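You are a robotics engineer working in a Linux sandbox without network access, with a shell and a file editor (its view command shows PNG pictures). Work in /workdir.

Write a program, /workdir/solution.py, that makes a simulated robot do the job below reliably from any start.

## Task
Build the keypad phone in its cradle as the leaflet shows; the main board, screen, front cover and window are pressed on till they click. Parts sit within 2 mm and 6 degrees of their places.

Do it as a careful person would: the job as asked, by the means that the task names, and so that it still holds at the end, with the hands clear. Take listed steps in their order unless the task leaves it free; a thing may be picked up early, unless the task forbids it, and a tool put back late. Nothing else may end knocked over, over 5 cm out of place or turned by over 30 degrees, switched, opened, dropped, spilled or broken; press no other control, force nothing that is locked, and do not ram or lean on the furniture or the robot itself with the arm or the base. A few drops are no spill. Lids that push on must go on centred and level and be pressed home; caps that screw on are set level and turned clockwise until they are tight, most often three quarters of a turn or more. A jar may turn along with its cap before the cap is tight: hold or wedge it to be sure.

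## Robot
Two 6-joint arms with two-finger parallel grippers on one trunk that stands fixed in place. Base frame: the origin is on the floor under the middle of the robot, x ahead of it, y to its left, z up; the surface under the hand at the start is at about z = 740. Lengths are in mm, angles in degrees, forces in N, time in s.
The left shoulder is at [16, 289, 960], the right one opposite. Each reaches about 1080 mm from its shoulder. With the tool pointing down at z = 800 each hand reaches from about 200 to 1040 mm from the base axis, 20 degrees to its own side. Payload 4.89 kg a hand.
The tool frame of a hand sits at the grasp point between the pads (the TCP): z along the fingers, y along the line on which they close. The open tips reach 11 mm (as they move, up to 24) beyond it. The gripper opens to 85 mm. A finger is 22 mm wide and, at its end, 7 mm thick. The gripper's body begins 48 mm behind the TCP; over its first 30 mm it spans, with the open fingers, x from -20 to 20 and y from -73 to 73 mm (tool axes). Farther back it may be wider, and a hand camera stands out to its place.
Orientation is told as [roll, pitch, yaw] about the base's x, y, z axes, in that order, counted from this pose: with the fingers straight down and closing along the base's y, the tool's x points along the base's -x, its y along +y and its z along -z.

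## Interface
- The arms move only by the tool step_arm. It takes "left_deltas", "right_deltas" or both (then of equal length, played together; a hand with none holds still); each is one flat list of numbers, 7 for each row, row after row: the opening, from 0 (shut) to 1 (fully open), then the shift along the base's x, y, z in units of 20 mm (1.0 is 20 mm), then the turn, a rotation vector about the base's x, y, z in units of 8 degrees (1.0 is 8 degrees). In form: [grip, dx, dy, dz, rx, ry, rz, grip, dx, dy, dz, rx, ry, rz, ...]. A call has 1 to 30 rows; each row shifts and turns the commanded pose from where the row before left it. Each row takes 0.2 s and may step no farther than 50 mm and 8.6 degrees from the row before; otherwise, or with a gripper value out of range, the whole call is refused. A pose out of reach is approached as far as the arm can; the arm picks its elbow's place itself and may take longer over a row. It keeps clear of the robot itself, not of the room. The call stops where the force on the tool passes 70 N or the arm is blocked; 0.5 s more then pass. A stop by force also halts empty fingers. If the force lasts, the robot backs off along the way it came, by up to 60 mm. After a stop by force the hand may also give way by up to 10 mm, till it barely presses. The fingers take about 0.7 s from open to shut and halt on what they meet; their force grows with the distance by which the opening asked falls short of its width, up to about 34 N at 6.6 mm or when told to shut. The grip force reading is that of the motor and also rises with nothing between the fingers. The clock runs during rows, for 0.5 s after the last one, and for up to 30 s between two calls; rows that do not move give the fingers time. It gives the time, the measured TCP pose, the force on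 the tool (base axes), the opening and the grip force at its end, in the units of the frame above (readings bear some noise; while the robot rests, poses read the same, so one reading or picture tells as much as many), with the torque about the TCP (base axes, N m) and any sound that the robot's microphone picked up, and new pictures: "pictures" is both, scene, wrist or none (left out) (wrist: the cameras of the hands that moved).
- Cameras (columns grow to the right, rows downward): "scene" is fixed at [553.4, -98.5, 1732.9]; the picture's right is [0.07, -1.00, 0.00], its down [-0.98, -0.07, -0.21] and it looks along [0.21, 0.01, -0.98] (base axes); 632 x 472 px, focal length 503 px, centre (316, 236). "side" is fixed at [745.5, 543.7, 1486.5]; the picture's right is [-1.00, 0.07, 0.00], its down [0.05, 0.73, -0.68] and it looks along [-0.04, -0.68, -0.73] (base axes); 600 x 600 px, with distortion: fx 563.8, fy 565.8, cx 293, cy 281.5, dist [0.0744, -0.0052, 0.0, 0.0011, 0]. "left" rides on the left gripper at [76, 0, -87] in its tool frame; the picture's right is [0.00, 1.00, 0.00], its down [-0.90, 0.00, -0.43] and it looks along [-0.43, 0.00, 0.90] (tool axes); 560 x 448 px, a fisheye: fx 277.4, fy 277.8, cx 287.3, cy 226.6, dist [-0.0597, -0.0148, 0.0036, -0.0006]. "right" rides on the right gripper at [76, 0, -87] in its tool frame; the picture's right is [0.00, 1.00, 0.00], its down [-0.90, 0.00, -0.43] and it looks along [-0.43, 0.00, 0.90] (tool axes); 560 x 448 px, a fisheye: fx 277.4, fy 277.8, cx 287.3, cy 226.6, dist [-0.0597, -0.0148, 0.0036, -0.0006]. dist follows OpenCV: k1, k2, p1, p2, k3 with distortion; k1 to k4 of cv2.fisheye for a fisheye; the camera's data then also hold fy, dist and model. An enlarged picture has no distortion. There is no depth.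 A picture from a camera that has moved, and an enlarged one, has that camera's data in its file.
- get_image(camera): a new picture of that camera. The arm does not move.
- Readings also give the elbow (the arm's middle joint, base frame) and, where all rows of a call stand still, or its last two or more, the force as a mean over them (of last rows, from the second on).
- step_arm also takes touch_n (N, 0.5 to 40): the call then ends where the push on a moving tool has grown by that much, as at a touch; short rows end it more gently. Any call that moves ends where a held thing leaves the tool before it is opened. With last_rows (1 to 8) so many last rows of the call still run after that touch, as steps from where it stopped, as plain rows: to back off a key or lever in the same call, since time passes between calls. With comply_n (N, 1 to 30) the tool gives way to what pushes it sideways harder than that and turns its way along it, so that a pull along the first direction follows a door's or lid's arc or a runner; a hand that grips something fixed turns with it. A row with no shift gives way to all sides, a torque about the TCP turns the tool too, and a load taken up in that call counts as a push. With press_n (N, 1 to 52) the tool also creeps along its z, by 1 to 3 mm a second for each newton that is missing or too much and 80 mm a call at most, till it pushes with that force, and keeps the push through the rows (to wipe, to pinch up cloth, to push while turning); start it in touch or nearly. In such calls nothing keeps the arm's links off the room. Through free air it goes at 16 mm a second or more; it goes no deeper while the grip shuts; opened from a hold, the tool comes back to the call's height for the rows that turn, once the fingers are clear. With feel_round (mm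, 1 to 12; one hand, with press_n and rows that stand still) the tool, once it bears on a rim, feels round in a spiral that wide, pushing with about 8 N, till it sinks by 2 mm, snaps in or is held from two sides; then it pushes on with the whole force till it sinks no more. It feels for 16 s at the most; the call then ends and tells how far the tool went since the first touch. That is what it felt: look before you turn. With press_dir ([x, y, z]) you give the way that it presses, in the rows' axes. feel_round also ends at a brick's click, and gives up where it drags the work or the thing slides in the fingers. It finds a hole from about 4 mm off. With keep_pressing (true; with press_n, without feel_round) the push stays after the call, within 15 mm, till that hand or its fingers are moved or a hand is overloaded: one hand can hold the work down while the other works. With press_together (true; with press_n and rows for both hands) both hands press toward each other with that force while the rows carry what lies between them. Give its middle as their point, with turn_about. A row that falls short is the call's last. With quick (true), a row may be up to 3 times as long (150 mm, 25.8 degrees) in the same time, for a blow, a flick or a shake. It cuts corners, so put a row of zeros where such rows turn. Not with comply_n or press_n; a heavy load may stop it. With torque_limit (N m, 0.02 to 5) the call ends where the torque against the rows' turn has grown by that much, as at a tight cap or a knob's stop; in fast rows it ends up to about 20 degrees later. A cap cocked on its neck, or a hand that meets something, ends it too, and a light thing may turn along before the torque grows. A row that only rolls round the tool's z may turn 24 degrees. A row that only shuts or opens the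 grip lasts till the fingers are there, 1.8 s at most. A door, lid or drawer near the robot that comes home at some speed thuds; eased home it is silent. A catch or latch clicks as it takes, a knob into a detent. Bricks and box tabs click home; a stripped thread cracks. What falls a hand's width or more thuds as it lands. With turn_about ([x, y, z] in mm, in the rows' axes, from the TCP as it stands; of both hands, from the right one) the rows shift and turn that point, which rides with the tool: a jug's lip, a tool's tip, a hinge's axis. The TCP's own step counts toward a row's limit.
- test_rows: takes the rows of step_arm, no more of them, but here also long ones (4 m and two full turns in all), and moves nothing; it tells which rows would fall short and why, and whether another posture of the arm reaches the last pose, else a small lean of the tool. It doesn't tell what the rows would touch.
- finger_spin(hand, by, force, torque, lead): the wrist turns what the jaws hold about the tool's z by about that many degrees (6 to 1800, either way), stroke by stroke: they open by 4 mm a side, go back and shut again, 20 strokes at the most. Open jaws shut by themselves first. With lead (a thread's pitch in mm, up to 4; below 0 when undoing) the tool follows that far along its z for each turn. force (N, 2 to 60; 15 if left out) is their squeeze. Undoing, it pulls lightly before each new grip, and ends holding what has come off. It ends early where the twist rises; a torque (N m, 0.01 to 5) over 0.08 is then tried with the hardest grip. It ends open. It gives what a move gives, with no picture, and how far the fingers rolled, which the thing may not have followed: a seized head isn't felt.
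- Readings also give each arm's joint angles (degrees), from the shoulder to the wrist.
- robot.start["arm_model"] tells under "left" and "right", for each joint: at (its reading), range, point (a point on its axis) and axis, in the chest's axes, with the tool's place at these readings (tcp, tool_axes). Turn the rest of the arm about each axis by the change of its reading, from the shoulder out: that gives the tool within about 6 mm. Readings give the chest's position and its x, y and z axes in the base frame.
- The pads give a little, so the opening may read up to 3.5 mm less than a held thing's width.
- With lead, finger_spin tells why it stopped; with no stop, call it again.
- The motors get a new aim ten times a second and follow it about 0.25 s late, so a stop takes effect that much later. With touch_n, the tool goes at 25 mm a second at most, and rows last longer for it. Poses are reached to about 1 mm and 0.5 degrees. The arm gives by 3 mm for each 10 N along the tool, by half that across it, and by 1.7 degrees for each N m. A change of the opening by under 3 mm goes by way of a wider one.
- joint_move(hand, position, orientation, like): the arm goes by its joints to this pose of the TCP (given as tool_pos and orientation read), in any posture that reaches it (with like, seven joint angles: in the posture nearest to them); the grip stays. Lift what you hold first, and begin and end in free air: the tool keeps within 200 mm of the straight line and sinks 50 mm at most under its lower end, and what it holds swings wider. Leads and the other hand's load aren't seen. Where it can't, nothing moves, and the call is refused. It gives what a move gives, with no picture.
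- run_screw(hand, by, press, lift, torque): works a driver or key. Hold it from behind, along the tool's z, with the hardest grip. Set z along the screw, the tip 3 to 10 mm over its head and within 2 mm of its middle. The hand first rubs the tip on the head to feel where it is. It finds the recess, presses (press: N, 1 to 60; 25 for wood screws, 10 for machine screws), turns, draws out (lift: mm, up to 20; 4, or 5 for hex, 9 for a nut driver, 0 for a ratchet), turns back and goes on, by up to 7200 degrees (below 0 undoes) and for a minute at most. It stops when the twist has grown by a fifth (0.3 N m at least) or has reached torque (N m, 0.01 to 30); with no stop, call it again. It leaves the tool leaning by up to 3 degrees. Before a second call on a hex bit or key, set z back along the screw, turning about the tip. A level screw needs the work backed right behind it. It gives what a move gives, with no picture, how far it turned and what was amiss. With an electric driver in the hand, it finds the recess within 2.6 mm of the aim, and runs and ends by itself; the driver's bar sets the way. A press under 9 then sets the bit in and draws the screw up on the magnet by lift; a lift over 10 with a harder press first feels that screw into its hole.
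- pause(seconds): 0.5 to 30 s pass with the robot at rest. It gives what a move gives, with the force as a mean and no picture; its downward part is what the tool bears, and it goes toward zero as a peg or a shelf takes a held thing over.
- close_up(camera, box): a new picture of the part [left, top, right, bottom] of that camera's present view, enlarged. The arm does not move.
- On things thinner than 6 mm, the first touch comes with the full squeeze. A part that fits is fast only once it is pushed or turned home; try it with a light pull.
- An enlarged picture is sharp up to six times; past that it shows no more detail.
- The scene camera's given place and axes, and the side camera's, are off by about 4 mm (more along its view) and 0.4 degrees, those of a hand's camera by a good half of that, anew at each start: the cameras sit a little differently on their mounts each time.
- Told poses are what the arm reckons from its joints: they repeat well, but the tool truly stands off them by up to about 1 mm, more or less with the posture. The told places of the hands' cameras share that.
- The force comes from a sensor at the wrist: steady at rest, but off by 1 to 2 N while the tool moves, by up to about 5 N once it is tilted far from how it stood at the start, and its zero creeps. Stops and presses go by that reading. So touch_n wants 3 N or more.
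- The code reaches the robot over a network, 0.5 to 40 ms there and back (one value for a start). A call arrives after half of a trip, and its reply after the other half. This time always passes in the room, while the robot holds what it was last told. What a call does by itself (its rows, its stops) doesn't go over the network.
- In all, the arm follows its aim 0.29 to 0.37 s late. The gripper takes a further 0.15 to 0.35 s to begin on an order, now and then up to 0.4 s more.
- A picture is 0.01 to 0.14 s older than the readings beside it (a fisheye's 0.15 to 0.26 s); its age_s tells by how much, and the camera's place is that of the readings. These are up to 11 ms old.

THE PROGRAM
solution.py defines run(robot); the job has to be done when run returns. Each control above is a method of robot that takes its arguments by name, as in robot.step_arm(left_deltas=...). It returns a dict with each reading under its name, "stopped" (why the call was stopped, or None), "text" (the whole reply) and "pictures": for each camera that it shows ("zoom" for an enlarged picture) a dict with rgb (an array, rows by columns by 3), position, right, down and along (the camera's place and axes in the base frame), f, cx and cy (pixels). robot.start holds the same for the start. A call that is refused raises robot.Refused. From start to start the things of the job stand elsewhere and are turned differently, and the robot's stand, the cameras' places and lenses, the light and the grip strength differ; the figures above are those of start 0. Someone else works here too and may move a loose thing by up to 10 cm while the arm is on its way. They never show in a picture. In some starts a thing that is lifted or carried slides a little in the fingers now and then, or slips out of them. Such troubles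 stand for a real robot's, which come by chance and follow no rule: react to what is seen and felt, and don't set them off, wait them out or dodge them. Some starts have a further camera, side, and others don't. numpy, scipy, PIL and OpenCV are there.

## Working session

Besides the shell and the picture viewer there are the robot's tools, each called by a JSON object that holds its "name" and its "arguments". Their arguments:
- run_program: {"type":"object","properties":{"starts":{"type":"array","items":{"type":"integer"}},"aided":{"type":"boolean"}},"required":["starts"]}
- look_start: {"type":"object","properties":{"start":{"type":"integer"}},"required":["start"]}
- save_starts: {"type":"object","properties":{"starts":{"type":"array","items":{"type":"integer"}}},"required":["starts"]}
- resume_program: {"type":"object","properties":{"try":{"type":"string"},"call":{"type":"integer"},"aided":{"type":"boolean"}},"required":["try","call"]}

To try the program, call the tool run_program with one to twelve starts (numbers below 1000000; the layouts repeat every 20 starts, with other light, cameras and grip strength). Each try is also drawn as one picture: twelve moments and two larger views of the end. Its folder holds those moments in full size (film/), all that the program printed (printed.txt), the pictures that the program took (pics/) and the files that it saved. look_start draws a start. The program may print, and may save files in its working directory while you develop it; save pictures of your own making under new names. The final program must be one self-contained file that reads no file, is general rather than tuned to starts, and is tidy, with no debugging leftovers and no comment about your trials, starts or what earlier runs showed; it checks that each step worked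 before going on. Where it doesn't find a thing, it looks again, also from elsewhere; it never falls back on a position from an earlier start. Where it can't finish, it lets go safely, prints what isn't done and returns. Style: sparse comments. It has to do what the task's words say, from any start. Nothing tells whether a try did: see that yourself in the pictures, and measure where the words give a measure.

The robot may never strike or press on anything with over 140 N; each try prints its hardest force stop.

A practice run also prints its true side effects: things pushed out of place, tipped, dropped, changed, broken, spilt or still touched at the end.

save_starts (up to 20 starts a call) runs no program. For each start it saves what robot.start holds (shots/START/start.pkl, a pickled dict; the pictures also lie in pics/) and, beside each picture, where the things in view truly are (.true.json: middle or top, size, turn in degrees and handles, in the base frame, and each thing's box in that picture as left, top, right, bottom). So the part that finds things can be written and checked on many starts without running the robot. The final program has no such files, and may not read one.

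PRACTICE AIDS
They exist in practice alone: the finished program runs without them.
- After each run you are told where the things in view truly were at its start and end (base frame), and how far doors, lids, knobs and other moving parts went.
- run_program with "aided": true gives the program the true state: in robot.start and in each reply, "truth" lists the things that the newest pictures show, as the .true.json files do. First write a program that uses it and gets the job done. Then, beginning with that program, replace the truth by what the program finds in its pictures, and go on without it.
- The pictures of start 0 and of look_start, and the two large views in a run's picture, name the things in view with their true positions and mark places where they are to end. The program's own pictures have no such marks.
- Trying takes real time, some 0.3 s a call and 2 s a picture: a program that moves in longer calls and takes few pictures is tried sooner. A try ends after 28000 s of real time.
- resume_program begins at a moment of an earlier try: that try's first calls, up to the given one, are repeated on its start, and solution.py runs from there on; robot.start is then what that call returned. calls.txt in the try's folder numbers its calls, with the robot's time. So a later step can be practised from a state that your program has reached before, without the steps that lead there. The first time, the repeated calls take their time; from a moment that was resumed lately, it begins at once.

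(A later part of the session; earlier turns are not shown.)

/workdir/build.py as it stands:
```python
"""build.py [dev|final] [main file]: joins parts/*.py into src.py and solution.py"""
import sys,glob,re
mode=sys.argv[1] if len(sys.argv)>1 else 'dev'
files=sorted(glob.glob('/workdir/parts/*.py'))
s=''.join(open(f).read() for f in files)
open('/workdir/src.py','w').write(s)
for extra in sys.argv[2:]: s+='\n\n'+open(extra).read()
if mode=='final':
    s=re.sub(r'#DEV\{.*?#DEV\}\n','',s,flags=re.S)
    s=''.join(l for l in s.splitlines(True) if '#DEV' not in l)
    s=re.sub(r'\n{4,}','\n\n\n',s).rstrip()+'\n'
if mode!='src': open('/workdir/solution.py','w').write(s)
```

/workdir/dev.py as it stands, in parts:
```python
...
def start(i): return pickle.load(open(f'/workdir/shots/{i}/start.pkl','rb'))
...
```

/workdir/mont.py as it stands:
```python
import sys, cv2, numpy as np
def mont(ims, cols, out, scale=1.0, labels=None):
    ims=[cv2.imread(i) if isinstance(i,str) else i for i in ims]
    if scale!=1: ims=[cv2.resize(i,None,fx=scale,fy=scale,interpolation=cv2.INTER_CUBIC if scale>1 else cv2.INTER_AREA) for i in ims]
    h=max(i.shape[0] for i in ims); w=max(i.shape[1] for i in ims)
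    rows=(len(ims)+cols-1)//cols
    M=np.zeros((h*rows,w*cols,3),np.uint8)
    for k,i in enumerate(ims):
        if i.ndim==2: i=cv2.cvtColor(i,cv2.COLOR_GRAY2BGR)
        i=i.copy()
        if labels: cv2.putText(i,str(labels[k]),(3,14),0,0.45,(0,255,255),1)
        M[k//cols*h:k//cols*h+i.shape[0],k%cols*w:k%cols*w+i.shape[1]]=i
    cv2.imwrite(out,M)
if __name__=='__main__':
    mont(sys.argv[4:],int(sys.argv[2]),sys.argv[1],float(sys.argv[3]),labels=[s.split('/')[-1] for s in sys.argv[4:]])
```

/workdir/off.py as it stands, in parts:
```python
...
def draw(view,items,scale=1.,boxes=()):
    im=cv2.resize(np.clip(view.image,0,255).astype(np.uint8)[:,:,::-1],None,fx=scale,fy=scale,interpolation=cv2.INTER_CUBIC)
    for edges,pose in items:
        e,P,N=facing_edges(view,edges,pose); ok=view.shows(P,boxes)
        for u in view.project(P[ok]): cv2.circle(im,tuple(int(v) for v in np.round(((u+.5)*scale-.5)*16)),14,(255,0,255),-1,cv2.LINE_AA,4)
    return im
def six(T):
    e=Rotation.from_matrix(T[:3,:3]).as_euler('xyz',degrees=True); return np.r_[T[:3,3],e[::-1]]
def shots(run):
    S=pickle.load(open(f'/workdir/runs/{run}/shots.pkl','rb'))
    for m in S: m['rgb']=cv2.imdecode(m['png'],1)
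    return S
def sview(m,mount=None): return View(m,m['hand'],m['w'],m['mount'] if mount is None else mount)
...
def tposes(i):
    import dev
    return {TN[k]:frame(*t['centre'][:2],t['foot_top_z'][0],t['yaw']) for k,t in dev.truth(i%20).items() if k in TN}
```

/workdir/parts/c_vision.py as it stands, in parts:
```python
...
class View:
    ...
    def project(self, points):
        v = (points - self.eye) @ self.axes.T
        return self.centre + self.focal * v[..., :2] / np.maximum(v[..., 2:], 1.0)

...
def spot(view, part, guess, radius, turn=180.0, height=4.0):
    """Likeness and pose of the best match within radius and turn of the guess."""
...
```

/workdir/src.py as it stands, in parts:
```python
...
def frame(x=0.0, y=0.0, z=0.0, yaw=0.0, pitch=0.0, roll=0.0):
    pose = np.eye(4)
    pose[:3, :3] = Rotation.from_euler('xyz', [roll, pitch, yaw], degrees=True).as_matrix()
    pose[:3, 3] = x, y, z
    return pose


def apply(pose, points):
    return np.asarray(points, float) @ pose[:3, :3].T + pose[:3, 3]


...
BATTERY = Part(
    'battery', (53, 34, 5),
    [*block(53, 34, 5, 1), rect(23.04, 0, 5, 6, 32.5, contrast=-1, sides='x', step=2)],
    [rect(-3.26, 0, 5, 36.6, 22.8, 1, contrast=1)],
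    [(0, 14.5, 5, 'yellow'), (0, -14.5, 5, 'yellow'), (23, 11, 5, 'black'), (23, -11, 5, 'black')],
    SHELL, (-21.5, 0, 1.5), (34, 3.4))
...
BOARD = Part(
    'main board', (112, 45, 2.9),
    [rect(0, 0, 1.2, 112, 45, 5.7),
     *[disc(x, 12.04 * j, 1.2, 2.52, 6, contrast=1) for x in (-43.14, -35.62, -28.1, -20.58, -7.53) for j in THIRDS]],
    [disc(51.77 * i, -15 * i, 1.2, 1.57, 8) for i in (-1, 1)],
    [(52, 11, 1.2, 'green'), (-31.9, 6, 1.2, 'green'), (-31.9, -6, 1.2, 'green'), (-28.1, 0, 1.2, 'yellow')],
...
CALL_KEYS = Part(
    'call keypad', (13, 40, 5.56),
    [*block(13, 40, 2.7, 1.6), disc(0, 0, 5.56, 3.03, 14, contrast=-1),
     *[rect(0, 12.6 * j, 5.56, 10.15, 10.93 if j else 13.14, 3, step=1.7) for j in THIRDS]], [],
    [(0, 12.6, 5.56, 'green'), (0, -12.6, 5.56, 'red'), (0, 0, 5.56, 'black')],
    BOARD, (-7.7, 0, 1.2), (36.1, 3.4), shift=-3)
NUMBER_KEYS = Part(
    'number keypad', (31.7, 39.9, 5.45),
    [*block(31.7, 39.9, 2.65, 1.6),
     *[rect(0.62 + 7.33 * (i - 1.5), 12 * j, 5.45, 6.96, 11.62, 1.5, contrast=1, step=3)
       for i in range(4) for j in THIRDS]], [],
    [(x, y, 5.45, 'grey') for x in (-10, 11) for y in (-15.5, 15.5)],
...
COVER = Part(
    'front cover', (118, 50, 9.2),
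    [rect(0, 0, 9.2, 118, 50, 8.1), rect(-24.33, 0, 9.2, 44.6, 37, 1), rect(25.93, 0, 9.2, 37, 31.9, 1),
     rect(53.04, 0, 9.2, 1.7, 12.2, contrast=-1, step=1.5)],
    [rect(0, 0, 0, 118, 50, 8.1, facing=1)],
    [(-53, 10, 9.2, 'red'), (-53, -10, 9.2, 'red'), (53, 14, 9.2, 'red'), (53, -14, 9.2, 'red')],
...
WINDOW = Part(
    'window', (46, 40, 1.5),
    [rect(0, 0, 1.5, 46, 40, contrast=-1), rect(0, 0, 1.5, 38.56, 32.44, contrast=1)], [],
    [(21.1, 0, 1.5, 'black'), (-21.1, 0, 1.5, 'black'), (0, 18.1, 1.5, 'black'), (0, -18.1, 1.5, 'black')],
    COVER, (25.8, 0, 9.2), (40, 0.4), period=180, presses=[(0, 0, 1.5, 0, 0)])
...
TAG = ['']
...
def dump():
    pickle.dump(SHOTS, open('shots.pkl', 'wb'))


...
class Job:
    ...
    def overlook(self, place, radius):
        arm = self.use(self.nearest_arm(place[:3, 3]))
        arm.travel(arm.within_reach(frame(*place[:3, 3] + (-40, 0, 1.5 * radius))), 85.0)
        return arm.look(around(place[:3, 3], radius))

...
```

```bash
cd /workdir && cat > t5.py <<'E'
from off import *
ims=[]
def crop(v,p,pose):
    im=draw(v,[(p.outline,pose)],4); 
    for u in v.project(apply(pose,[c[:3] for c in p.colours])): cv2.circle(im,tuple(int(a) for a in (u+.5)*4),3,(255,255,0),-1)
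    c=(v.project(pose[:3,3])*4).astype(int); return np.pad(im,((200,200),(200,200),(0,0)))[c[1]+40:c[1]+360,c[0]+40:c[0]+360]
for i,p in ((3,BATTERY),(4,BATTERY),(5,BOARD),(2,CALL_KEYS),(0,WINDOW),(1,NUMBER_KEYS),(6,NUMBER_KEYS),(9,COVER)):
    S=shots(f'008_start{i}'); t=tposes(i)[p]; best=[]
    for m in S:
        if m['tag'][0]=='f': continue
        x,y=[float(v) for v in m['tag'].split()[1:]]; v=sview(m)
        sc,pose=spot(v,p,frame(x,y,748,-90),125); best.append((sc,pose,v,np.abs(t[:2,3]-(x,y)).max()))
    sc,pose,v,d=max(best,key=lambda b:b[0]); print(i,p.name,sc,six(pose),six(t)); ims.append(crop(v,p,pose))
    sc,pose,v,d=min(best,key=lambda b:b[3]); print('   own tile',sc,six(pose),d)
mont(ims,4,'v/a.png')
E
python3 t5.py
```

```text
3 battery 0.9366724196648611 [723.02 248.97 751.92  83.15   0.     0.  ] [723. 245. 751. -97.   0.   0.]
   own tile 0.9366724196648611 [723.02 248.97 751.92  83.15   0.     0.  ] 85.0
4 battery 0.911473786318269 [711.34 278.47 747.2  109.26   0.    -0.  ] [711. 273. 751. -70.   0.   0.]
   own tile 0.911473786318269 [711.34 278.47 747.2  109.26   0.    -0.  ] 89.0
5 main board 0.4983738473625828 [553.72 225.09 744.73  98.48   0.    -0.  ] [561. 189. 751. -81.   0.   0.]
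   own tile 0.4845234974033295 [555.66 202.83 737.54 -83.09  -0.    -0.  ] 79.0
2 call keypad 0.6819928170632057 [ 879.92 -183.29  762.2   -94.73   -0.      0.  ] [ 694. -281.  751.  -88.    0.    0.]
   own tile 0.28149225545048995 [ 692.31 -280.48  735.76   91.05    0.     -0.  ] 106.0
0 window 0.8008685405590293 [ 779.92 -216.55  730.    -12.04    0.      0.  ] [ 761. -289.  751. -102.    0.    0.]
   own tile 0.8008685405590293 [ 779.92 -216.55  730.    -12.04    0.      0.  ] 41.0
1 number keypad 0.4374623030109507 [ 830.89 -355.71  754.64   -5.14    0.      0.  ] [ 845. -291.  751.  -95.    0.    0.]
   own tile 0.4374623030109507 [ 830.89 -355.71  754.64   -5.14    0.      0.  ] 45.0
6 number keypad 0.4251564871958336 [ 602.97 -209.08  720.81    6.53    0.      0.  ] [ 607. -133.  751.  -85.    0.    0.]
   own tile 0.4251564871958336 [ 602.97 -209.08  720.81    6.53    0.      0.  ] 27.0
9 front cover 0.8779153060597036 [ 647.23 -202.15  740.67  -91.54    0.      0.  ] [ 647. -202.  744.  -92.    0.    0.]
   own tile 0.8779153060597036 [ 647.23 -202.15  740.67  -91.54    0.      0.  ] 92.0
```

View /workdir/v/a.png

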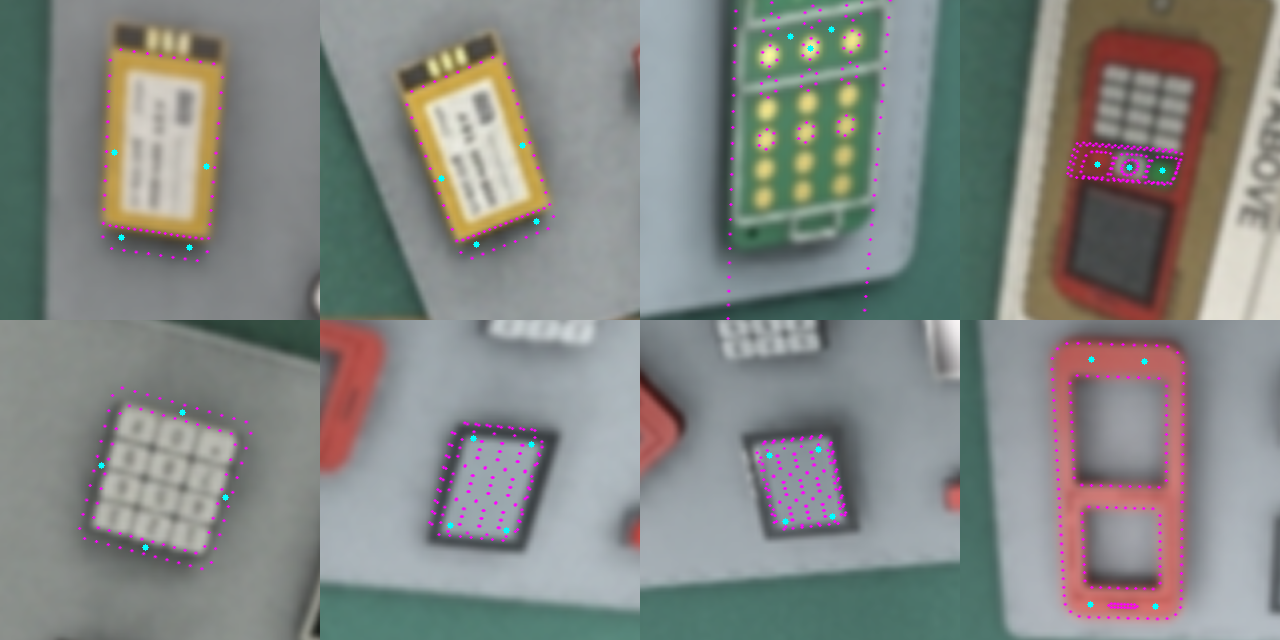

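```bash
cd /workdir && cat > x_collect.py <<'E'
def run(robot):
    J=Job(robot)
    try:
        for y in (330,110,-110,-330):
            for x in (580,800):
                TAG[0]=f'tile {x} {y}'; J.overlook(frame(x,y,748),190)
        T={t['name']:t for t in robot.start['truth']}
        for n in ('vibration motor','slim battery'):
            if n in T:
                c=T[n]['centre']; TAG[0]=f'fine {c[0]-25} {c[1]}'; J.overlook(frame(c[0]-25,c[1],748),100); break
    finally: dump()
E
python3 build.py dev x_collect.py
```

```text
(no output)
```

{"name": "run_program", "arguments": {"starts": [0,1,2,3,4,5,6,7,8,9,11,12], "aided": true}}

```text
start 0: the program ran to its end; ended at 35 s after 21 calls; force stops 0; side effects: none; picture: runs/016_start0/film.png
truly, at the start (base frame, mm): back shell middle [677.0, -52.0, 745.0], turned 163.0 degrees; slim battery middle [809.0, 106.0, 754.0], turned -114.0 degrees; round loudspeaker middle [770.0, 166.0, 754.0], turned -114.0 degrees; vibration motor middle [754.0, 131.0, 754.0], turned -114.0 degrees; square camera middle [738.0, 95.0, 754.0], turned -114.0 degrees; torch lamp middle [724.0, 186.0, 754.0], turned -114.0 degrees; earpiece middle [709.0, 152.0, 753.0], turned -114.0 degrees; microphone middle [692.0, 115.0, 753.0], turned -114.0 degrees; number keypad middle [775.0, -223.0, 754.0], turned -102.0 degrees; call keypad middle [833.0, -314.0, 754.0], turned -102.0 degrees; main board middle [651.0, 178.0, 752.0], turned -114.0 degrees; small screen middle [847.0, -246.0, 753.0], turned -102.0 degrees; front cover middle [645.0, -251.0, 749.0], turned 16.0 degrees; screen window middle [761.0, -289.0, 752.0], turned -102.0 degrees; small parts board middle [729.0, 143.0, 745.0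], turned -114.0 degrees; button cap middle [688.0, 365.0, 756.0], turned -90.0 degrees
truly, at the end (base frame, mm): back shell middle [677.0, -52.0, 745.0], turned 163.0 degrees; slim battery middle [809.0, 106.0, 754.0], turned -114.0 degrees; round loudspeaker middle [770.0, 166.0, 754.0], turned -114.0 degrees; vibration motor middle [754.0, 131.0, 754.0], turned -114.0 degrees; square camera middle [738.0, 95.0, 754.0], turned -114.0 degrees; torch lamp middle [724.0, 186.0, 754.0], turned -114.0 degrees; earpiece middle [709.0, 152.0, 753.0], turned -114.0 degrees; microphone middle [692.0, 115.0, 753.0], turned -114.0 degrees; number keypad middle [775.0, -223.0, 754.0], turned -102.0 degrees; call keypad middle [833.0, -314.0, 754.0], turned -102.0 degrees; main board middle [651.0, 178.0, 752.0], turned -114.0 degrees; small screen middle [847.0, -246.0, 753.0], turned -102.0 degrees; front cover middle [645.0, -251.0, 749.0], turned 16.0 degrees; screen window middle [761.0, -289.0, 752.0], turned -102.0 degrees; small parts board middle [729.0, 143.0, 745.0], turned -114.0 degrees; charge display middle [755.0, 335.0, 754.0], turned -90.0 degrees

start 1: the program ran to its end; ended at 36 s after 21 calls; force stops 0; side effects: none; picture: runs/016_start1/film.png
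truly, at the start (base frame, mm): back shell middle [634.0, -55.0, 745.0], turned -14.0 degrees; slim battery middle [799.0, 78.0, 754.0], turned -97.0 degrees; round loudspeaker middle [745.0, 124.0, 754.0], turned -97.0 degrees; vibration motor middle [740.0, 86.0, 754.0], turned -97.0 degrees; square camera middle [735.0, 46.0, 754.0], turned -97.0 degrees; torch lamp middle [695.0, 130.0, 754.0], turned -97.0 degrees; earpiece middle [690.0, 92.0, 753.0], turned -97.0 degrees; microphone middle [685.0, 53.0, 753.0], turned -97.0 degrees; number keypad middle [845.0, -291.0, 754.0], turned -95.0 degrees; call keypad middle [912.0, -375.0, 754.0], turned -95.0 degrees; main board middle [628.0, 101.0, 752.0], turned -97.0 degrees; small screen middle [919.0, -306.0, 753.0], turned -95.0 degrees; front cover middle [730.0, -315.0, 749.0], turned -14.0 degrees; screen window middle [838.0, -358.0, 752.0], turned -95.0 degrees; fascia parts board middle [832.0, -325.0, 745.0], turned -95.0 degrees; red scrap tray middle [780.0, -565.0, 750.0], turned -90.0 degrees
truly, at the end (base frame, mm): back shell middle [634.0, -55.0, 745.0], turned -14.0 degrees; slim battery middle [799.0, 78.0, 754.0], turned -97.0 degrees; round loudspeaker middle [745.0, 124.0, 754.0], turned -97.0 degrees; vibration motor middle [740.0, 86.0, 754.0], turned -97.0 degrees; square camera middle [735.0, 46.0, 754.0], turned -97.0 degrees; torch lamp middle [695.0, 130.0, 754.0], turned -97.0 degrees; earpiece middle [690.0, 92.0, 753.0], turned -97.0 degrees; microphone middle [685.0, 53.0, 753.0], turned -97.0 degrees; number keypad middle [845.0, -291.0, 754.0], turned -95.0 degrees; call keypad middle [912.0, -375.0, 754.0], turned -95.0 degrees; main board middle [628.0, 101.0, 752.0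], turned -97.0 degrees; small screen middle [919.0, -306.0, 753.0], turned -95.0 degrees; front cover middle [730.0, -315.0, 749.0], turned -14.0 degrees; screen window middle [838.0, -358.0, 752.0], turned -95.0 degrees; small parts board middle [712.0, 90.0, 745.0], turned -97.0 degrees; charge display middle [705.0, 335.0, 754.0], turned -90.0 degrees

start 2: the program ran to its end; ended at 35 s after 21 calls; force stops 0; side effects: none; picture: runs/016_start2/film.png
truly, at the start (base frame, mm): back shell middle [542.0, -49.0, 745.0], turned -49.0 degrees; slim battery middle [677.0, 163.0, 754.0], turned -109.0 degrees; round loudspeaker middle [633.0, 219.0, 754.0], turned -109.0 degrees; vibration motor middle [621.0, 183.0, 754.0], turned -109.0 degrees; square camera middle [607.0, 145.0, 754.0], turned -109.0 degrees; torch lamp middle [586.0, 235.0, 754.0], turned -109.0 degrees; earpiece middle [573.0, 200.0, 753.0], turned -109.0 degrees; microphone middle [560.0, 162.0, 753.0], turned -109.0 degrees; number keypad middle [617.0, -205.0, 754.0], turned -88.0 degrees; call keypad middle [694.0, -281.0, 754.0], turned -88.0 degrees; main board middle [514.0, 220.0, 752.0], turned -109.0 degrees; small screen middle [692.0, -211.0, 753.0], turned -88.0 degrees; front cover middle [506.0, -259.0, 749.0], turned -150.0 degrees; screen window middle [618.0, -273.0, 752.0], turned -88.0 degrees; torch plate middle [680.0, 373.0, 753.0], turned -90.0 degrees; charge display middle [605.0, 385.0, 754.0], turned -90.0 degrees
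truly, at the end (base frame, mm): back shell middle [542.0, -49.0, 745.0], turned -49.0 degrees; slim battery middle [677.0, 163.0, 754.0], turned -109.0 degrees; round loudspeaker middle [633.0, 219.0, 754.0], turned -109.0 degrees; vibration motor middle [621.0, 183.0, 754.0], turned -109.0 degrees; square camera middle [607.0, 145.0, 754.0], turned -109.0 degrees; torch lamp middle [586.0, 235.0, 754.0], turned -109.0 degrees; earpiece middle [573.0, 200.0, 753.0], turned -109.0 degrees; microphone middle [560.0, 162.0, 753.0], turned -109.0 degrees; number keypad middle [617.0, -205.0, 754.0], turned -88.0 degrees; call keypad middle [694.0, -281.0, 754.0], turned -88.0 degrees; main board middle [514.0, 220.0, 752.0], turned -109.0 degrees; small screen middle [692.0, -211.0, 753.0], turned -88.0 degrees; front cover middle [506.0, -259.0, 749.0], turned -150.0 degrees; screen window middle [618.0, -273.0, 752.0], turned -88.0 degrees; small parts board middle [594.0, 192.0, 745.0], turned -109.0 degrees; charge display middle [605.0, 385.0, 754.0], turned -90.0 degrees

start 3: the program ran to its end; ended at 33 s after 21 calls; force stops 0; side effects: none; picture: runs/016_start3/film.png
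truly, at the start (base frame, mm): back shell middle [584.0, 42.0, 745.0], turned -39.0 degrees; slim battery middle [723.0, 245.0, 754.0], turned -97.0 degrees; round loudspeaker middle [669.0, 290.0, 754.0], turned -97.0 degrees; vibration motor middle [664.0, 252.0, 754.0], turned -97.0 degrees; square camera middle [659.0, 212.0, 754.0], turned -97.0 degrees; torch lamp middle [619.0, 296.0, 754.0], turned -97.0 degrees; earpiece middle [614.0, 258.0, 753.0], turned -97.0 degrees; microphone middle [609.0, 218.0, 753.0], turned -97.0 degrees; number keypad middle [668.0, -177.0, 754.0], turned -106.0 degrees; call keypad middle [719.0, -273.0, 754.0], turned -106.0 degrees; main board middle [552.0, 266.0, 752.0], turned -97.0 degrees; small screen middle [738.0, -206.0, 753.0], turned -106.0 degrees; front cover middle [579.0, -189.0, 749.0], turned -106.0 degrees; screen window middle [649.0, -243.0, 752.0], turned -106.0 degrees; fascia parts board middle [649.0, -209.0, 745.0], turned -106.0 degrees; charge display middle [655.0, 435.0, 754.0], turned -90.0 degrees
truly, at the end (base frame, mm): back shell middle [584.0, 42.0, 745.0], turned -39.0 degrees; slim battery middle [723.0, 245.0, 754.0], turned -97.0 degrees; round loudspeaker middle [669.0, 290.0, 754.0], turned -97.0 degrees; vibration motor middle [664.0, 252.0, 754.0], turned -97.0 degrees; square camera middle [659.0, 212.0, 754.0], turned -97.0 degrees; torch lamp middle [619.0, 296.0, 754.0], turned -97.0 degrees; earpiece middle [614.0, 258.0, 753.0], turned -97.0 degrees; microphone middle [609.0, 218.0, 753.0], turned -97.0 degrees; number keypad middle [668.0, -177.0, 754.0], turned -106.0 degrees; call keypad middle [719.0, -273.0, 754.0], turned -106.0 degrees; main board middle [552.0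, 266.0, 752.0], turned -97.0 degrees; small screen middle [738.0, -206.0, 753.0], turned -106.0 degrees; front cover middle [579.0, -189.0, 749.0], turned -106.0 degrees; screen window middle [649.0, -243.0, 752.0], turned -106.0 degrees; small parts board middle [636.0, 255.0, 745.0], turned -97.0 degrees; charge display middle [655.0, 435.0, 754.0], turned -90.0 degrees

start 4: the program ran to its end; ended at 35 s after 21 calls; force stops 0; side effects: none; picture: runs/016_start4/film.png
truly, at the start (base frame, mm): back shell middle [551.0, 46.0, 745.0], turned 172.0 degrees; slim battery middle [711.0, 273.0, 754.0], turned -70.0 degrees; round loudspeaker middle [642.0, 289.0, 754.0], turned -70.0 degrees; vibration motor middle [655.0, 253.0, 754.0], turned -70.0 degrees; square camera middle [668.0, 215.0, 754.0], turned -70.0 degrees; torch lamp middle [595.0, 272.0, 754.0], turned -70.0 degrees; earpiece middle [608.0, 236.0, 753.0], turned -70.0 degrees; microphone middle [621.0, 198.0, 753.0], turned -70.0 degrees; number keypad middle [677.0, -199.0, 754.0], turned -119.0 degrees; call keypad middle [705.0, -303.0, 754.0], turned -119.0 degrees; main board middle [548.0, 215.0, 752.0], turned -70.0 degrees; small screen middle [739.0, -242.0, 753.0], turned -119.0 degrees; front cover middle [588.0, -191.0, 749.0], turned -119.0 degrees; screen window middle [644.0, -258.0, 752.0], turned -119.0 degrees; small parts board middle [628.0, 243.0, 745.0], turned -70.0 degrees; charge display middle [655.0, 435.0, 754.0], turned -90.0 degrees
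truly, at the end (base frame, mm): back shell middle [551.0, 46.0, 745.0], turned 172.0 degrees; slim battery middle [711.0, 273.0, 754.0], turned -70.0 degrees; round loudspeaker middle [642.0, 289.0, 754.0], turned -70.0 degrees; vibration motor middle [655.0, 253.0, 754.0], turned -70.0 degrees; square camera middle [668.0, 215.0, 754.0], turned -70.0 degrees; torch lamp middle [595.0, 272.0, 754.0], turned -70.0 degrees; earpiece middle [608.0, 236.0, 753.0], turned -70.0 degrees; microphone middle [621.0, 198.0, 753.0], turned -70.0 degrees; number keypad middle [677.0, -199.0, 754.0], turned -119.0 degrees; call keypad middle [705.0, -303.0, 754.0], turned -119.0 degrees; main board middle [548.0, 215.0, 752.0], turned -70.0 degrees; small screen middle [739.0, -242.0, 753.0], turned -119.0 degrees; front cover middle [588.0, -191.0, 749.0], turned -119.0 degrees; screen window middle [644.0, -258.0, 752.0], turned -119.0 degrees; small parts board middle [628.0, 243.0, 745.0], turned -70.0 degrees; charge display middle [655.0, 435.0, 754.0], turned -90.0 degrees

start 5: the program ran to its end; ended at 35 s after 21 calls; force stops 0; side effects: none; picture: runs/016_start5/film.png
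truly, at the start (base frame, mm): back shell middle [528.0, -116.0, 745.0], turned -150.0 degrees; slim battery middle [732.0, 214.0, 754.0], turned -81.0 degrees; round loudspeaker middle [667.0, 243.0, 754.0], turned -81.0 degrees; vibration motor middle [673.0, 205.0, 754.0], turned -81.0 degrees; square camera middle [679.0, 166.0, 754.0], turned -81.0 degrees; torch lamp middle [618.0, 235.0, 754.0], turned -81.0 degrees; earpiece middle [624.0, 198.0, 753.0], turned -81.0 degrees; microphone middle [629.0, 158.0, 753.0], turned -81.0 degrees; number keypad middle [681.0, -250.0, 754.0], turned -91.0 degrees; call keypad middle [754.0, -330.0, 754.0], turned -91.0 degrees; main board middle [561.0, 189.0, 752.0], turned -81.0 degrees; small screen middle [756.0, -260.0, 753.0], turned -91.0 degrees; front cover middle [598.0, -284.0, 749.0], turned -91.0 degrees; screen window middle [679.0, -318.0, 752.0], turned -91.0 degrees; small parts board middle [645.0, 201.0, 745.0], turned -81.0 degrees; fascia parts board middle [670.0, -286.0, 745.0], turned -91.0 degrees
truly, at the end (base frame, mm): back shell middle [528.0, -116.0, 745.0], turned -150.0 degrees; slim battery middle [732.0, 214.0, 754.0], turned -81.0 degrees; round loudspeaker middle [667.0, 243.0, 754.0], turned -81.0 degrees; vibration motor middle [673.0, 205.0, 754.0], turned -81.0 degrees; square camera middle [679.0, 166.0, 754.0], turned -81.0 degrees; torch lamp middle [618.0, 235.0, 754.0], turned -81.0 degrees; earpiece middle [624.0, 198.0, 753.0], turned -81.0 degrees; microphone middle [629.0, 158.0, 753.0], turned -81.0 degrees; number keypad middle [681.0, -250.0, 754.0], turned -91.0 degrees; call keypad middle [754.0, -330.0, 754.0], turned -91.0 degrees; main board middle [561.0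, 189.0, 752.0], turned -81.0 degrees; small screen middle [756.0, -260.0, 753.0], turned -91.0 degrees; front cover middle [598.0, -284.0, 749.0], turned -91.0 degrees; screen window middle [679.0, -318.0, 752.0], turned -91.0 degrees; small parts board middle [645.0, 201.0, 745.0], turned -81.0 degrees; charge display middle [655.0, 385.0, 754.0], turned -90.0 degrees

start 6: the program ran to its end; ended at 35 s after 21 calls; force stops 0; side effects: none; picture: runs/016_start6/film.png
truly, at the start (base frame, mm): back shell middle [499.0, -11.0, 745.0], turned -145.0 degrees; slim battery middle [634.0, 217.0, 754.0], turned -89.0 degrees; round loudspeaker middle [573.0, 254.0, 754.0], turned -89.0 degrees; vibration motor middle [574.0, 216.0, 754.0], turned -89.0 degrees; square camera middle [575.0, 176.0, 754.0], turned -89.0 degrees; torch lamp middle [523.0, 253.0, 754.0], turned -89.0 degrees; earpiece middle [524.0, 215.0, 753.0], turned -89.0 degrees; microphone middle [525.0, 175.0, 753.0], turned -89.0 degrees; number keypad middle [607.0, -133.0, 754.0], turned -85.0 degrees; call keypad middle [689.0, -204.0, 754.0], turned -85.0 degrees; main board middle [461.0, 213.0, 752.0], turned -89.0 degrees; small screen middle [682.0, -134.0, 753.0], turned -85.0 degrees; front cover middle [509.0, -196.0, 749.0], turned 38.0 degrees; screen window middle [613.0, -201.0, 752.0], turned -85.0 degrees; small parts board middle [546.0, 215.0, 745.0], turned -89.0 degrees; fascia parts board middle [600.0, -170.0, 745.0], turned -85.0 degrees
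truly, at the end (base frame, mm): back shell middle [499.0, -11.0, 745.0], turned -145.0 degrees; slim battery middle [634.0, 217.0, 754.0], turned -89.0 degrees; round loudspeaker middle [573.0, 254.0, 754.0], turned -89.0 degrees; vibration motor middle [574.0, 216.0, 754.0], turned -89.0 degrees; square camera middle [575.0, 176.0, 754.0], turned -89.0 degrees; torch lamp middle [523.0, 253.0, 754.0], turned -89.0 degrees; earpiece middle [524.0, 215.0, 753.0], turned -89.0 degrees; microphone middle [525.0, 175.0, 753.0], turned -89.0 degrees; number keypad middle [607.0, -133.0, 754.0], turned -85.0 degrees; call keypad middle [689.0, -204.0, 754.0], turned -85.0 degrees; main board middle [461.0, 213.0, 752.0], turned -89.0 degrees; small screen middle [682.0, -134.0, 753.0], turned -85.0 degrees; front cover middle [509.0, -196.0, 749.0], turned 38.0 degrees; screen window middle [613.0, -201.0, 752.0], turned -85.0 degrees; small parts board middle [546.0, 215.0, 745.0], turned -89.0 degrees; charge display middle [605.0, 435.0, 754.0], turned -90.0 degrees

start 7: the program ran to its end; ended at 36 s after 21 calls; force stops 0; side effects: none; picture: runs/016_start7/film.png
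truly, at the start (base frame, mm): back shell middle [618.0, -103.0, 745.0], turned 129.0 degrees; slim battery middle [739.0, 119.0, 754.0], turned -82.0 degrees; round loudspeaker middle [674.0, 148.0, 754.0], turned -82.0 degrees; vibration motor middle [679.0, 111.0, 754.0], turned -82.0 degrees; square camera middle [685.0, 71.0, 754.0], turned -82.0 degrees; torch lamp middle [625.0, 141.0, 754.0], turned -82.0 degrees; earpiece middle [630.0, 104.0, 753.0], turned -82.0 degrees; microphone middle [635.0, 64.0, 753.0], turned -82.0 degrees; number keypad middle [744.0, -293.0, 754.0], turned -108.0 degrees; call keypad middle [791.0, -391.0, 754.0], turned -108.0 degrees; main board middle [567.0, 95.0, 752.0], turned -82.0 degrees; small screen middle [813.0, -325.0, 753.0], turned -108.0 degrees; front cover middle [655.0, -302.0, 749.0], turned -108.0 degrees; screen window middle [723.0, -358.0, 752.0], turned -108.0 degrees; small parts board middle [652.0, 107.0, 745.0], turned -82.0 degrees; fascia parts board middle [723.0, -324.0, 745.0], turned -108.0 degrees
truly, at the end (base frame, mm): back shell middle [618.0, -103.0, 745.0], turned 129.0 degrees; slim battery middle [739.0, 119.0, 754.0], turned -82.0 degrees; round loudspeaker middle [674.0, 148.0, 754.0], turned -82.0 degrees; vibration motor middle [679.0, 111.0, 754.0], turned -82.0 degrees; square camera middle [685.0, 71.0, 754.0], turned -82.0 degrees; torch lamp middle [625.0, 141.0, 754.0], turned -82.0 degrees; earpiece middle [630.0, 104.0, 753.0], turned -82.0 degrees; microphone middle [635.0, 64.0, 753.0], turned -82.0 degrees; number keypad middle [744.0, -293.0, 754.0], turned -108.0 degrees; call keypad middle [791.0, -391.0, 754.0], turned -108.0 degrees; main board middle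 [567.0, 95.0, 752.0], turned -82.0 degrees; small screen middle [813.0, -325.0, 753.0], turned -108.0 degrees; front cover middle [655.0, -302.0, 749.0], turned -108.0 degrees; screen window middle [723.0, -358.0, 752.0], turned -108.0 degrees; small parts board middle [652.0, 107.0, 745.0], turned -82.0 degrees; charge display middle [705.0, 335.0, 754.0], turned -90.0 degrees

start 8: the program ran to its end; ended at 37 s after 21 calls; force stops 0; side effects: none; picture: runs/016_start8/film.png
truly, at the start (base frame, mm): back shell middle [591.0, 2.0, 745.0], turned -13.0 degrees; slim battery middle [771.0, 147.0, 754.0], turned -92.0 degrees; round loudspeaker middle [712.0, 186.0, 754.0], turned -92.0 degrees; vibration motor middle [711.0, 149.0, 754.0], turned -92.0 degrees; square camera middle [709.0, 109.0, 754.0], turned -92.0 degrees; torch lamp middle [662.0, 188.0, 754.0], turned -92.0 degrees; earpiece middle [661.0, 150.0, 753.0], turned -92.0 degrees; microphone middle [659.0, 110.0, 753.0], turned -92.0 degrees; number keypad middle [662.0, -180.0, 754.0], turned -87.0 degrees; call keypad middle [742.0, -254.0, 754.0], turned -87.0 degrees; main board middle [598.0, 152.0, 752.0], turned -92.0 degrees; small screen middle [737.0, -184.0, 753.0], turned -87.0 degrees; front cover middle [583.0, -236.0, 749.0], turned 72.0 degrees; screen window middle [666.0, -248.0, 752.0], turned -87.0 degrees; fascia parts board middle [654.0, -217.0, 745.0], turned -87.0 degrees; small parts board middle [683.0, 149.0, 745.0], turned -92.0 degrees
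truly, at the end (base frame, mm): back shell middle [591.0, 2.0, 745.0], turned -13.0 degrees; slim battery middle [771.0, 147.0, 754.0], turned -92.0 degrees; round loudspeaker middle [712.0, 186.0, 754.0], turned -92.0 degrees; vibration motor middle [711.0, 149.0, 754.0], turned -92.0 degrees; square camera middle [709.0, 109.0, 754.0], turned -92.0 degrees; torch lamp middle [662.0, 188.0, 754.0], turned -92.0 degrees; earpiece middle [661.0, 150.0, 753.0], turned -92.0 degrees; microphone middle [659.0, 110.0, 753.0], turned -92.0 degrees; number keypad middle [662.0, -180.0, 754.0], turned -87.0 degrees; call keypad middle [742.0, -254.0, 754.0], turned -87.0 degrees; main board middle [598.0, 152.0, 752.0], turned -92.0 degrees; small screen middle [737.0, -184.0, 753.0], turned -87.0 degrees; front cover middle [583.0, -236.0, 749.0], turned 72.0 degrees; screen window middle [666.0, -248.0, 752.0], turned -87.0 degrees; small parts board middle [683.0, 149.0, 745.0], turned -92.0 degrees; charge display middle [705.0, 385.0, 754.0], turned -90.0 degrees

start 9: the program ran to its end; ended at 35 s after 21 calls; force stops 0; side effects: none; picture: runs/016_start9/film.png
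truly, at the start (base frame, mm): back shell middle [650.0, 3.0, 745.0], turned -102.0 degrees; slim battery middle [744.0, 271.0, 754.0], turned -73.0 degrees; round loudspeaker middle [676.0, 290.0, 754.0], turned -73.0 degrees; vibration motor middle [687.0, 254.0, 754.0], turned -73.0 degrees; square camera middle [698.0, 216.0, 754.0], turned -73.0 degrees; torch lamp middle [628.0, 276.0, 754.0], turned -73.0 degrees; earpiece middle [639.0, 239.0, 753.0], turned -73.0 degrees; microphone middle [651.0, 201.0, 753.0], turned -73.0 degrees; number keypad middle [730.0, -168.0, 754.0], turned -92.0 degrees; call keypad middle [803.0, -248.0, 754.0], turned -92.0 degrees; main board middle [579.0, 221.0, 752.0], turned -73.0 degrees; small screen middle [805.0, -178.0, 753.0], turned -92.0 degrees; front cover middle [647.0, -202.0, 749.0], turned -92.0 degrees; screen window middle [728.0, -236.0, 752.0], turned -92.0 degrees; small parts board middle [660.0, 246.0, 745.0], turned -73.0 degrees; charge display middle [705.0, 435.0, 754.0], turned -90.0 degrees
truly, at the end (base frame, mm): back shell middle [650.0, 3.0, 745.0], turned -102.0 degrees; slim battery middle [744.0, 271.0, 754.0], turned -73.0 degrees; round loudspeaker middle [676.0, 290.0, 754.0], turned -73.0 degrees; vibration motor middle [687.0, 254.0, 754.0], turned -73.0 degrees; square camera middle [698.0, 216.0, 754.0], turned -73.0 degrees; torch lamp middle [628.0, 276.0, 754.0], turned -73.0 degrees; earpiece middle [639.0, 239.0, 753.0], turned -73.0 degrees; microphone middle [651.0, 201.0, 753.0], turned -73.0 degrees; number keypad middle [730.0, -168.0, 754.0], turned -92.0 degrees; call keypad middle [803.0, -248.0, 754.0], turned -92.0 degrees; main board middle [579.0, 221.0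, 752.0], turned -73.0 degrees; small screen middle [805.0, -178.0, 753.0], turned -92.0 degrees; front cover middle [647.0, -202.0, 749.0], turned -92.0 degrees; screen window middle [728.0, -236.0, 752.0], turned -92.0 degrees; small parts board middle [660.0, 246.0, 745.0], turned -73.0 degrees; charge display middle [705.0, 435.0, 754.0], turned -90.0 degrees

start 11: the program ran to its end; ended at 35 s after 21 calls; force stops 0; side effects: none; picture: runs/016_start11/film.png
truly, at the start (base frame, mm): back shell middle [777.0, 119.0, 745.0], turned -89.0 degrees; slim battery middle [702.0, 326.0, 754.0], turned -74.0 degrees; round loudspeaker middle [634.0, 345.0, 754.0], turned -74.0 degrees; vibration motor middle [645.0, 309.0, 754.0], turned -74.0 degrees; square camera middle [656.0, 271.0, 754.0], turned -74.0 degrees; torch lamp middle [586.0, 331.0, 754.0], turned -74.0 degrees; earpiece middle [597.0, 295.0, 753.0], turned -74.0 degrees; microphone middle [608.0, 257.0, 753.0], turned -74.0 degrees; number keypad middle [670.0, -123.0, 754.0], turned -96.0 degrees; call keypad middle [737.0, -208.0, 754.0], turned -96.0 degrees; main board middle [536.0, 277.0, 752.0], turned -74.0 degrees; small screen middle [744.0, -139.0, 753.0], turned -96.0 degrees; front cover middle [552.0, -161.0, 749.0], turned -136.0 degrees; screen window middle [663.0, -191.0, 752.0], turned -96.0 degrees; small parts board middle [618.0, 301.0, 745.0], turned -74.0 degrees; fascia parts board middle [656.0, -158.0, 745.0], turned -96.0 degrees
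truly, at the end (base frame, mm): back shell middle [777.0, 119.0, 745.0], turned -89.0 degrees; slim battery middle [702.0, 326.0, 754.0], turned -74.0 degrees; round loudspeaker middle [634.0, 345.0, 754.0], turned -74.0 degrees; vibration motor middle [645.0, 309.0, 754.0], turned -74.0 degrees; square camera middle [656.0, 271.0, 754.0], turned -74.0 degrees; torch lamp middle [586.0, 331.0, 754.0], turned -74.0 degrees; earpiece middle [597.0, 295.0, 753.0], turned -74.0 degrees; microphone middle [608.0, 257.0, 753.0], turned -74.0 degrees; number keypad middle [670.0, -123.0, 754.0], turned -96.0 degrees; call keypad middle [737.0, -208.0, 754.0], turned -96.0 degrees; main board middle [536.0, 277.0, 752.0], turned -74.0 degrees; small screen middle [744.0, -139.0, 753.0], turned -96.0 degrees; front cover middle [552.0, -161.0, 749.0], turned -136.0 degrees; screen window middle [663.0, -191.0, 752.0], turned -96.0 degrees; small parts board middle [618.0, 301.0, 745.0], turned -74.0 degrees; charge display middle [655.0, 485.0, 754.0], turned -90.0 degrees

start 12: the program ran to its end; ended at 35 s after 21 calls; force stops 0; side effects: none; picture: runs/016_start12/film.png
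truly, at the start (base frame, mm): back shell middle [885.0, 53.0, 745.0], turned -135.0 degrees; slim battery middle [780.0, 253.0, 754.0], turned -88.0 degrees; round loudspeaker middle [718.0, 288.0, 754.0], turned -88.0 degrees; vibration motor middle [720.0, 250.0, 754.0], turned -88.0 degrees; square camera middle [722.0, 210.0, 754.0], turned -88.0 degrees; torch lamp middle [668.0, 286.0, 754.0], turned -88.0 degrees; earpiece middle [670.0, 248.0, 753.0], turned -88.0 degrees; microphone middle [672.0, 208.0, 753.0], turned -88.0 degrees; number keypad middle [839.0, -106.0, 754.0], turned -83.0 degrees; call keypad middle [922.0, -175.0, 754.0], turned -83.0 degrees; main board middle [607.0, 245.0, 752.0], turned -88.0 degrees; small screen middle [914.0, -105.0, 753.0], turned -83.0 degrees; front cover middle [761.0, -151.0, 749.0], turned -83.0 degrees; screen window middle [847.0, -173.0, 752.0], turned -83.0 degrees; small parts board middle [692.0, 249.0, 745.0], turned -88.0 degrees; button cap middle [688.0, 515.0, 756.0], turned -90.0 degrees
truly, at the end (base frame, mm): back shell middle [885.0, 53.0, 745.0], turned -135.0 degrees; slim battery middle [780.0, 253.0, 754.0], turned -88.0 degrees; round loudspeaker middle [718.0, 288.0, 754.0], turned -88.0 degrees; vibration motor middle [720.0, 250.0, 754.0], turned -88.0 degrees; square camera middle [722.0, 210.0, 754.0], turned -88.0 degrees; torch lamp middle [668.0, 286.0, 754.0], turned -88.0 degrees; earpiece middle [670.0, 248.0, 753.0], turned -88.0 degrees; microphone middle [672.0, 208.0, 753.0], turned -88.0 degrees; number keypad middle [839.0, -106.0, 754.0], turned -83.0 degrees; call keypad middle [922.0, -175.0, 754.0], turned -83.0 degrees; main board middle [607.0, 245.0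, 752.0], turned -88.0 degrees; small screen middle [914.0, -105.0, 753.0], turned -83.0 degrees; front cover middle [761.0, -151.0, 749.0], turned -83.0 degrees; screen window middle [847.0, -173.0, 752.0], turned -83.0 degrees; small parts board middle [692.0, 249.0, 745.0], turned -88.0 degrees; charge display middle [755.0, 485.0, 754.0], turned -90.0 degrees
```

```bash
cd /workdir; ls runs | tail -13; python3 -c "
from off import *
import glob
S=shots(glob.glob('runs/016*start0')[0][5:])
mont([m['rgb'][:,:,::-1] for m in S],3,'v/a.png',0.7,[m['tag'] for m in S])
for m in S: print(m['tag'],m['box'],m['rgb'].shape,m['f'])
"
```

```text
015_start3
016_start0
016_start1
016_start11
016_start12
016_start2
016_start3
016_start4
016_start5
016_start6
016_start7
016_start8
016_start9
tile 580 330 [159, 50, 414, 296] (560, 560, 3) 443.8
tile 800 330 [159, 50, 415, 297] (560, 560, 3) 441.4
tile 580 110 [159, 50, 414, 296] (560, 560, 3) 443.8
tile 800 110 [159, 50, 414, 296] (560, 560, 3) 443.8
tile 580 -110 [160, 50, 415, 296] (560, 560, 3) 443.6
tile 800 -110 [160, 50, 415, 296] (560, 560, 3) 443.6
tile 580 -330 [160, 50, 415, 297] (560, 560, 3) 443.6
tile 800 -330 [160, 50, 415, 296] (560, 560, 3) 443.6
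fine 729.0 131.0 [184, 120, 389, 310] (560, 560, 3) 668.9
```

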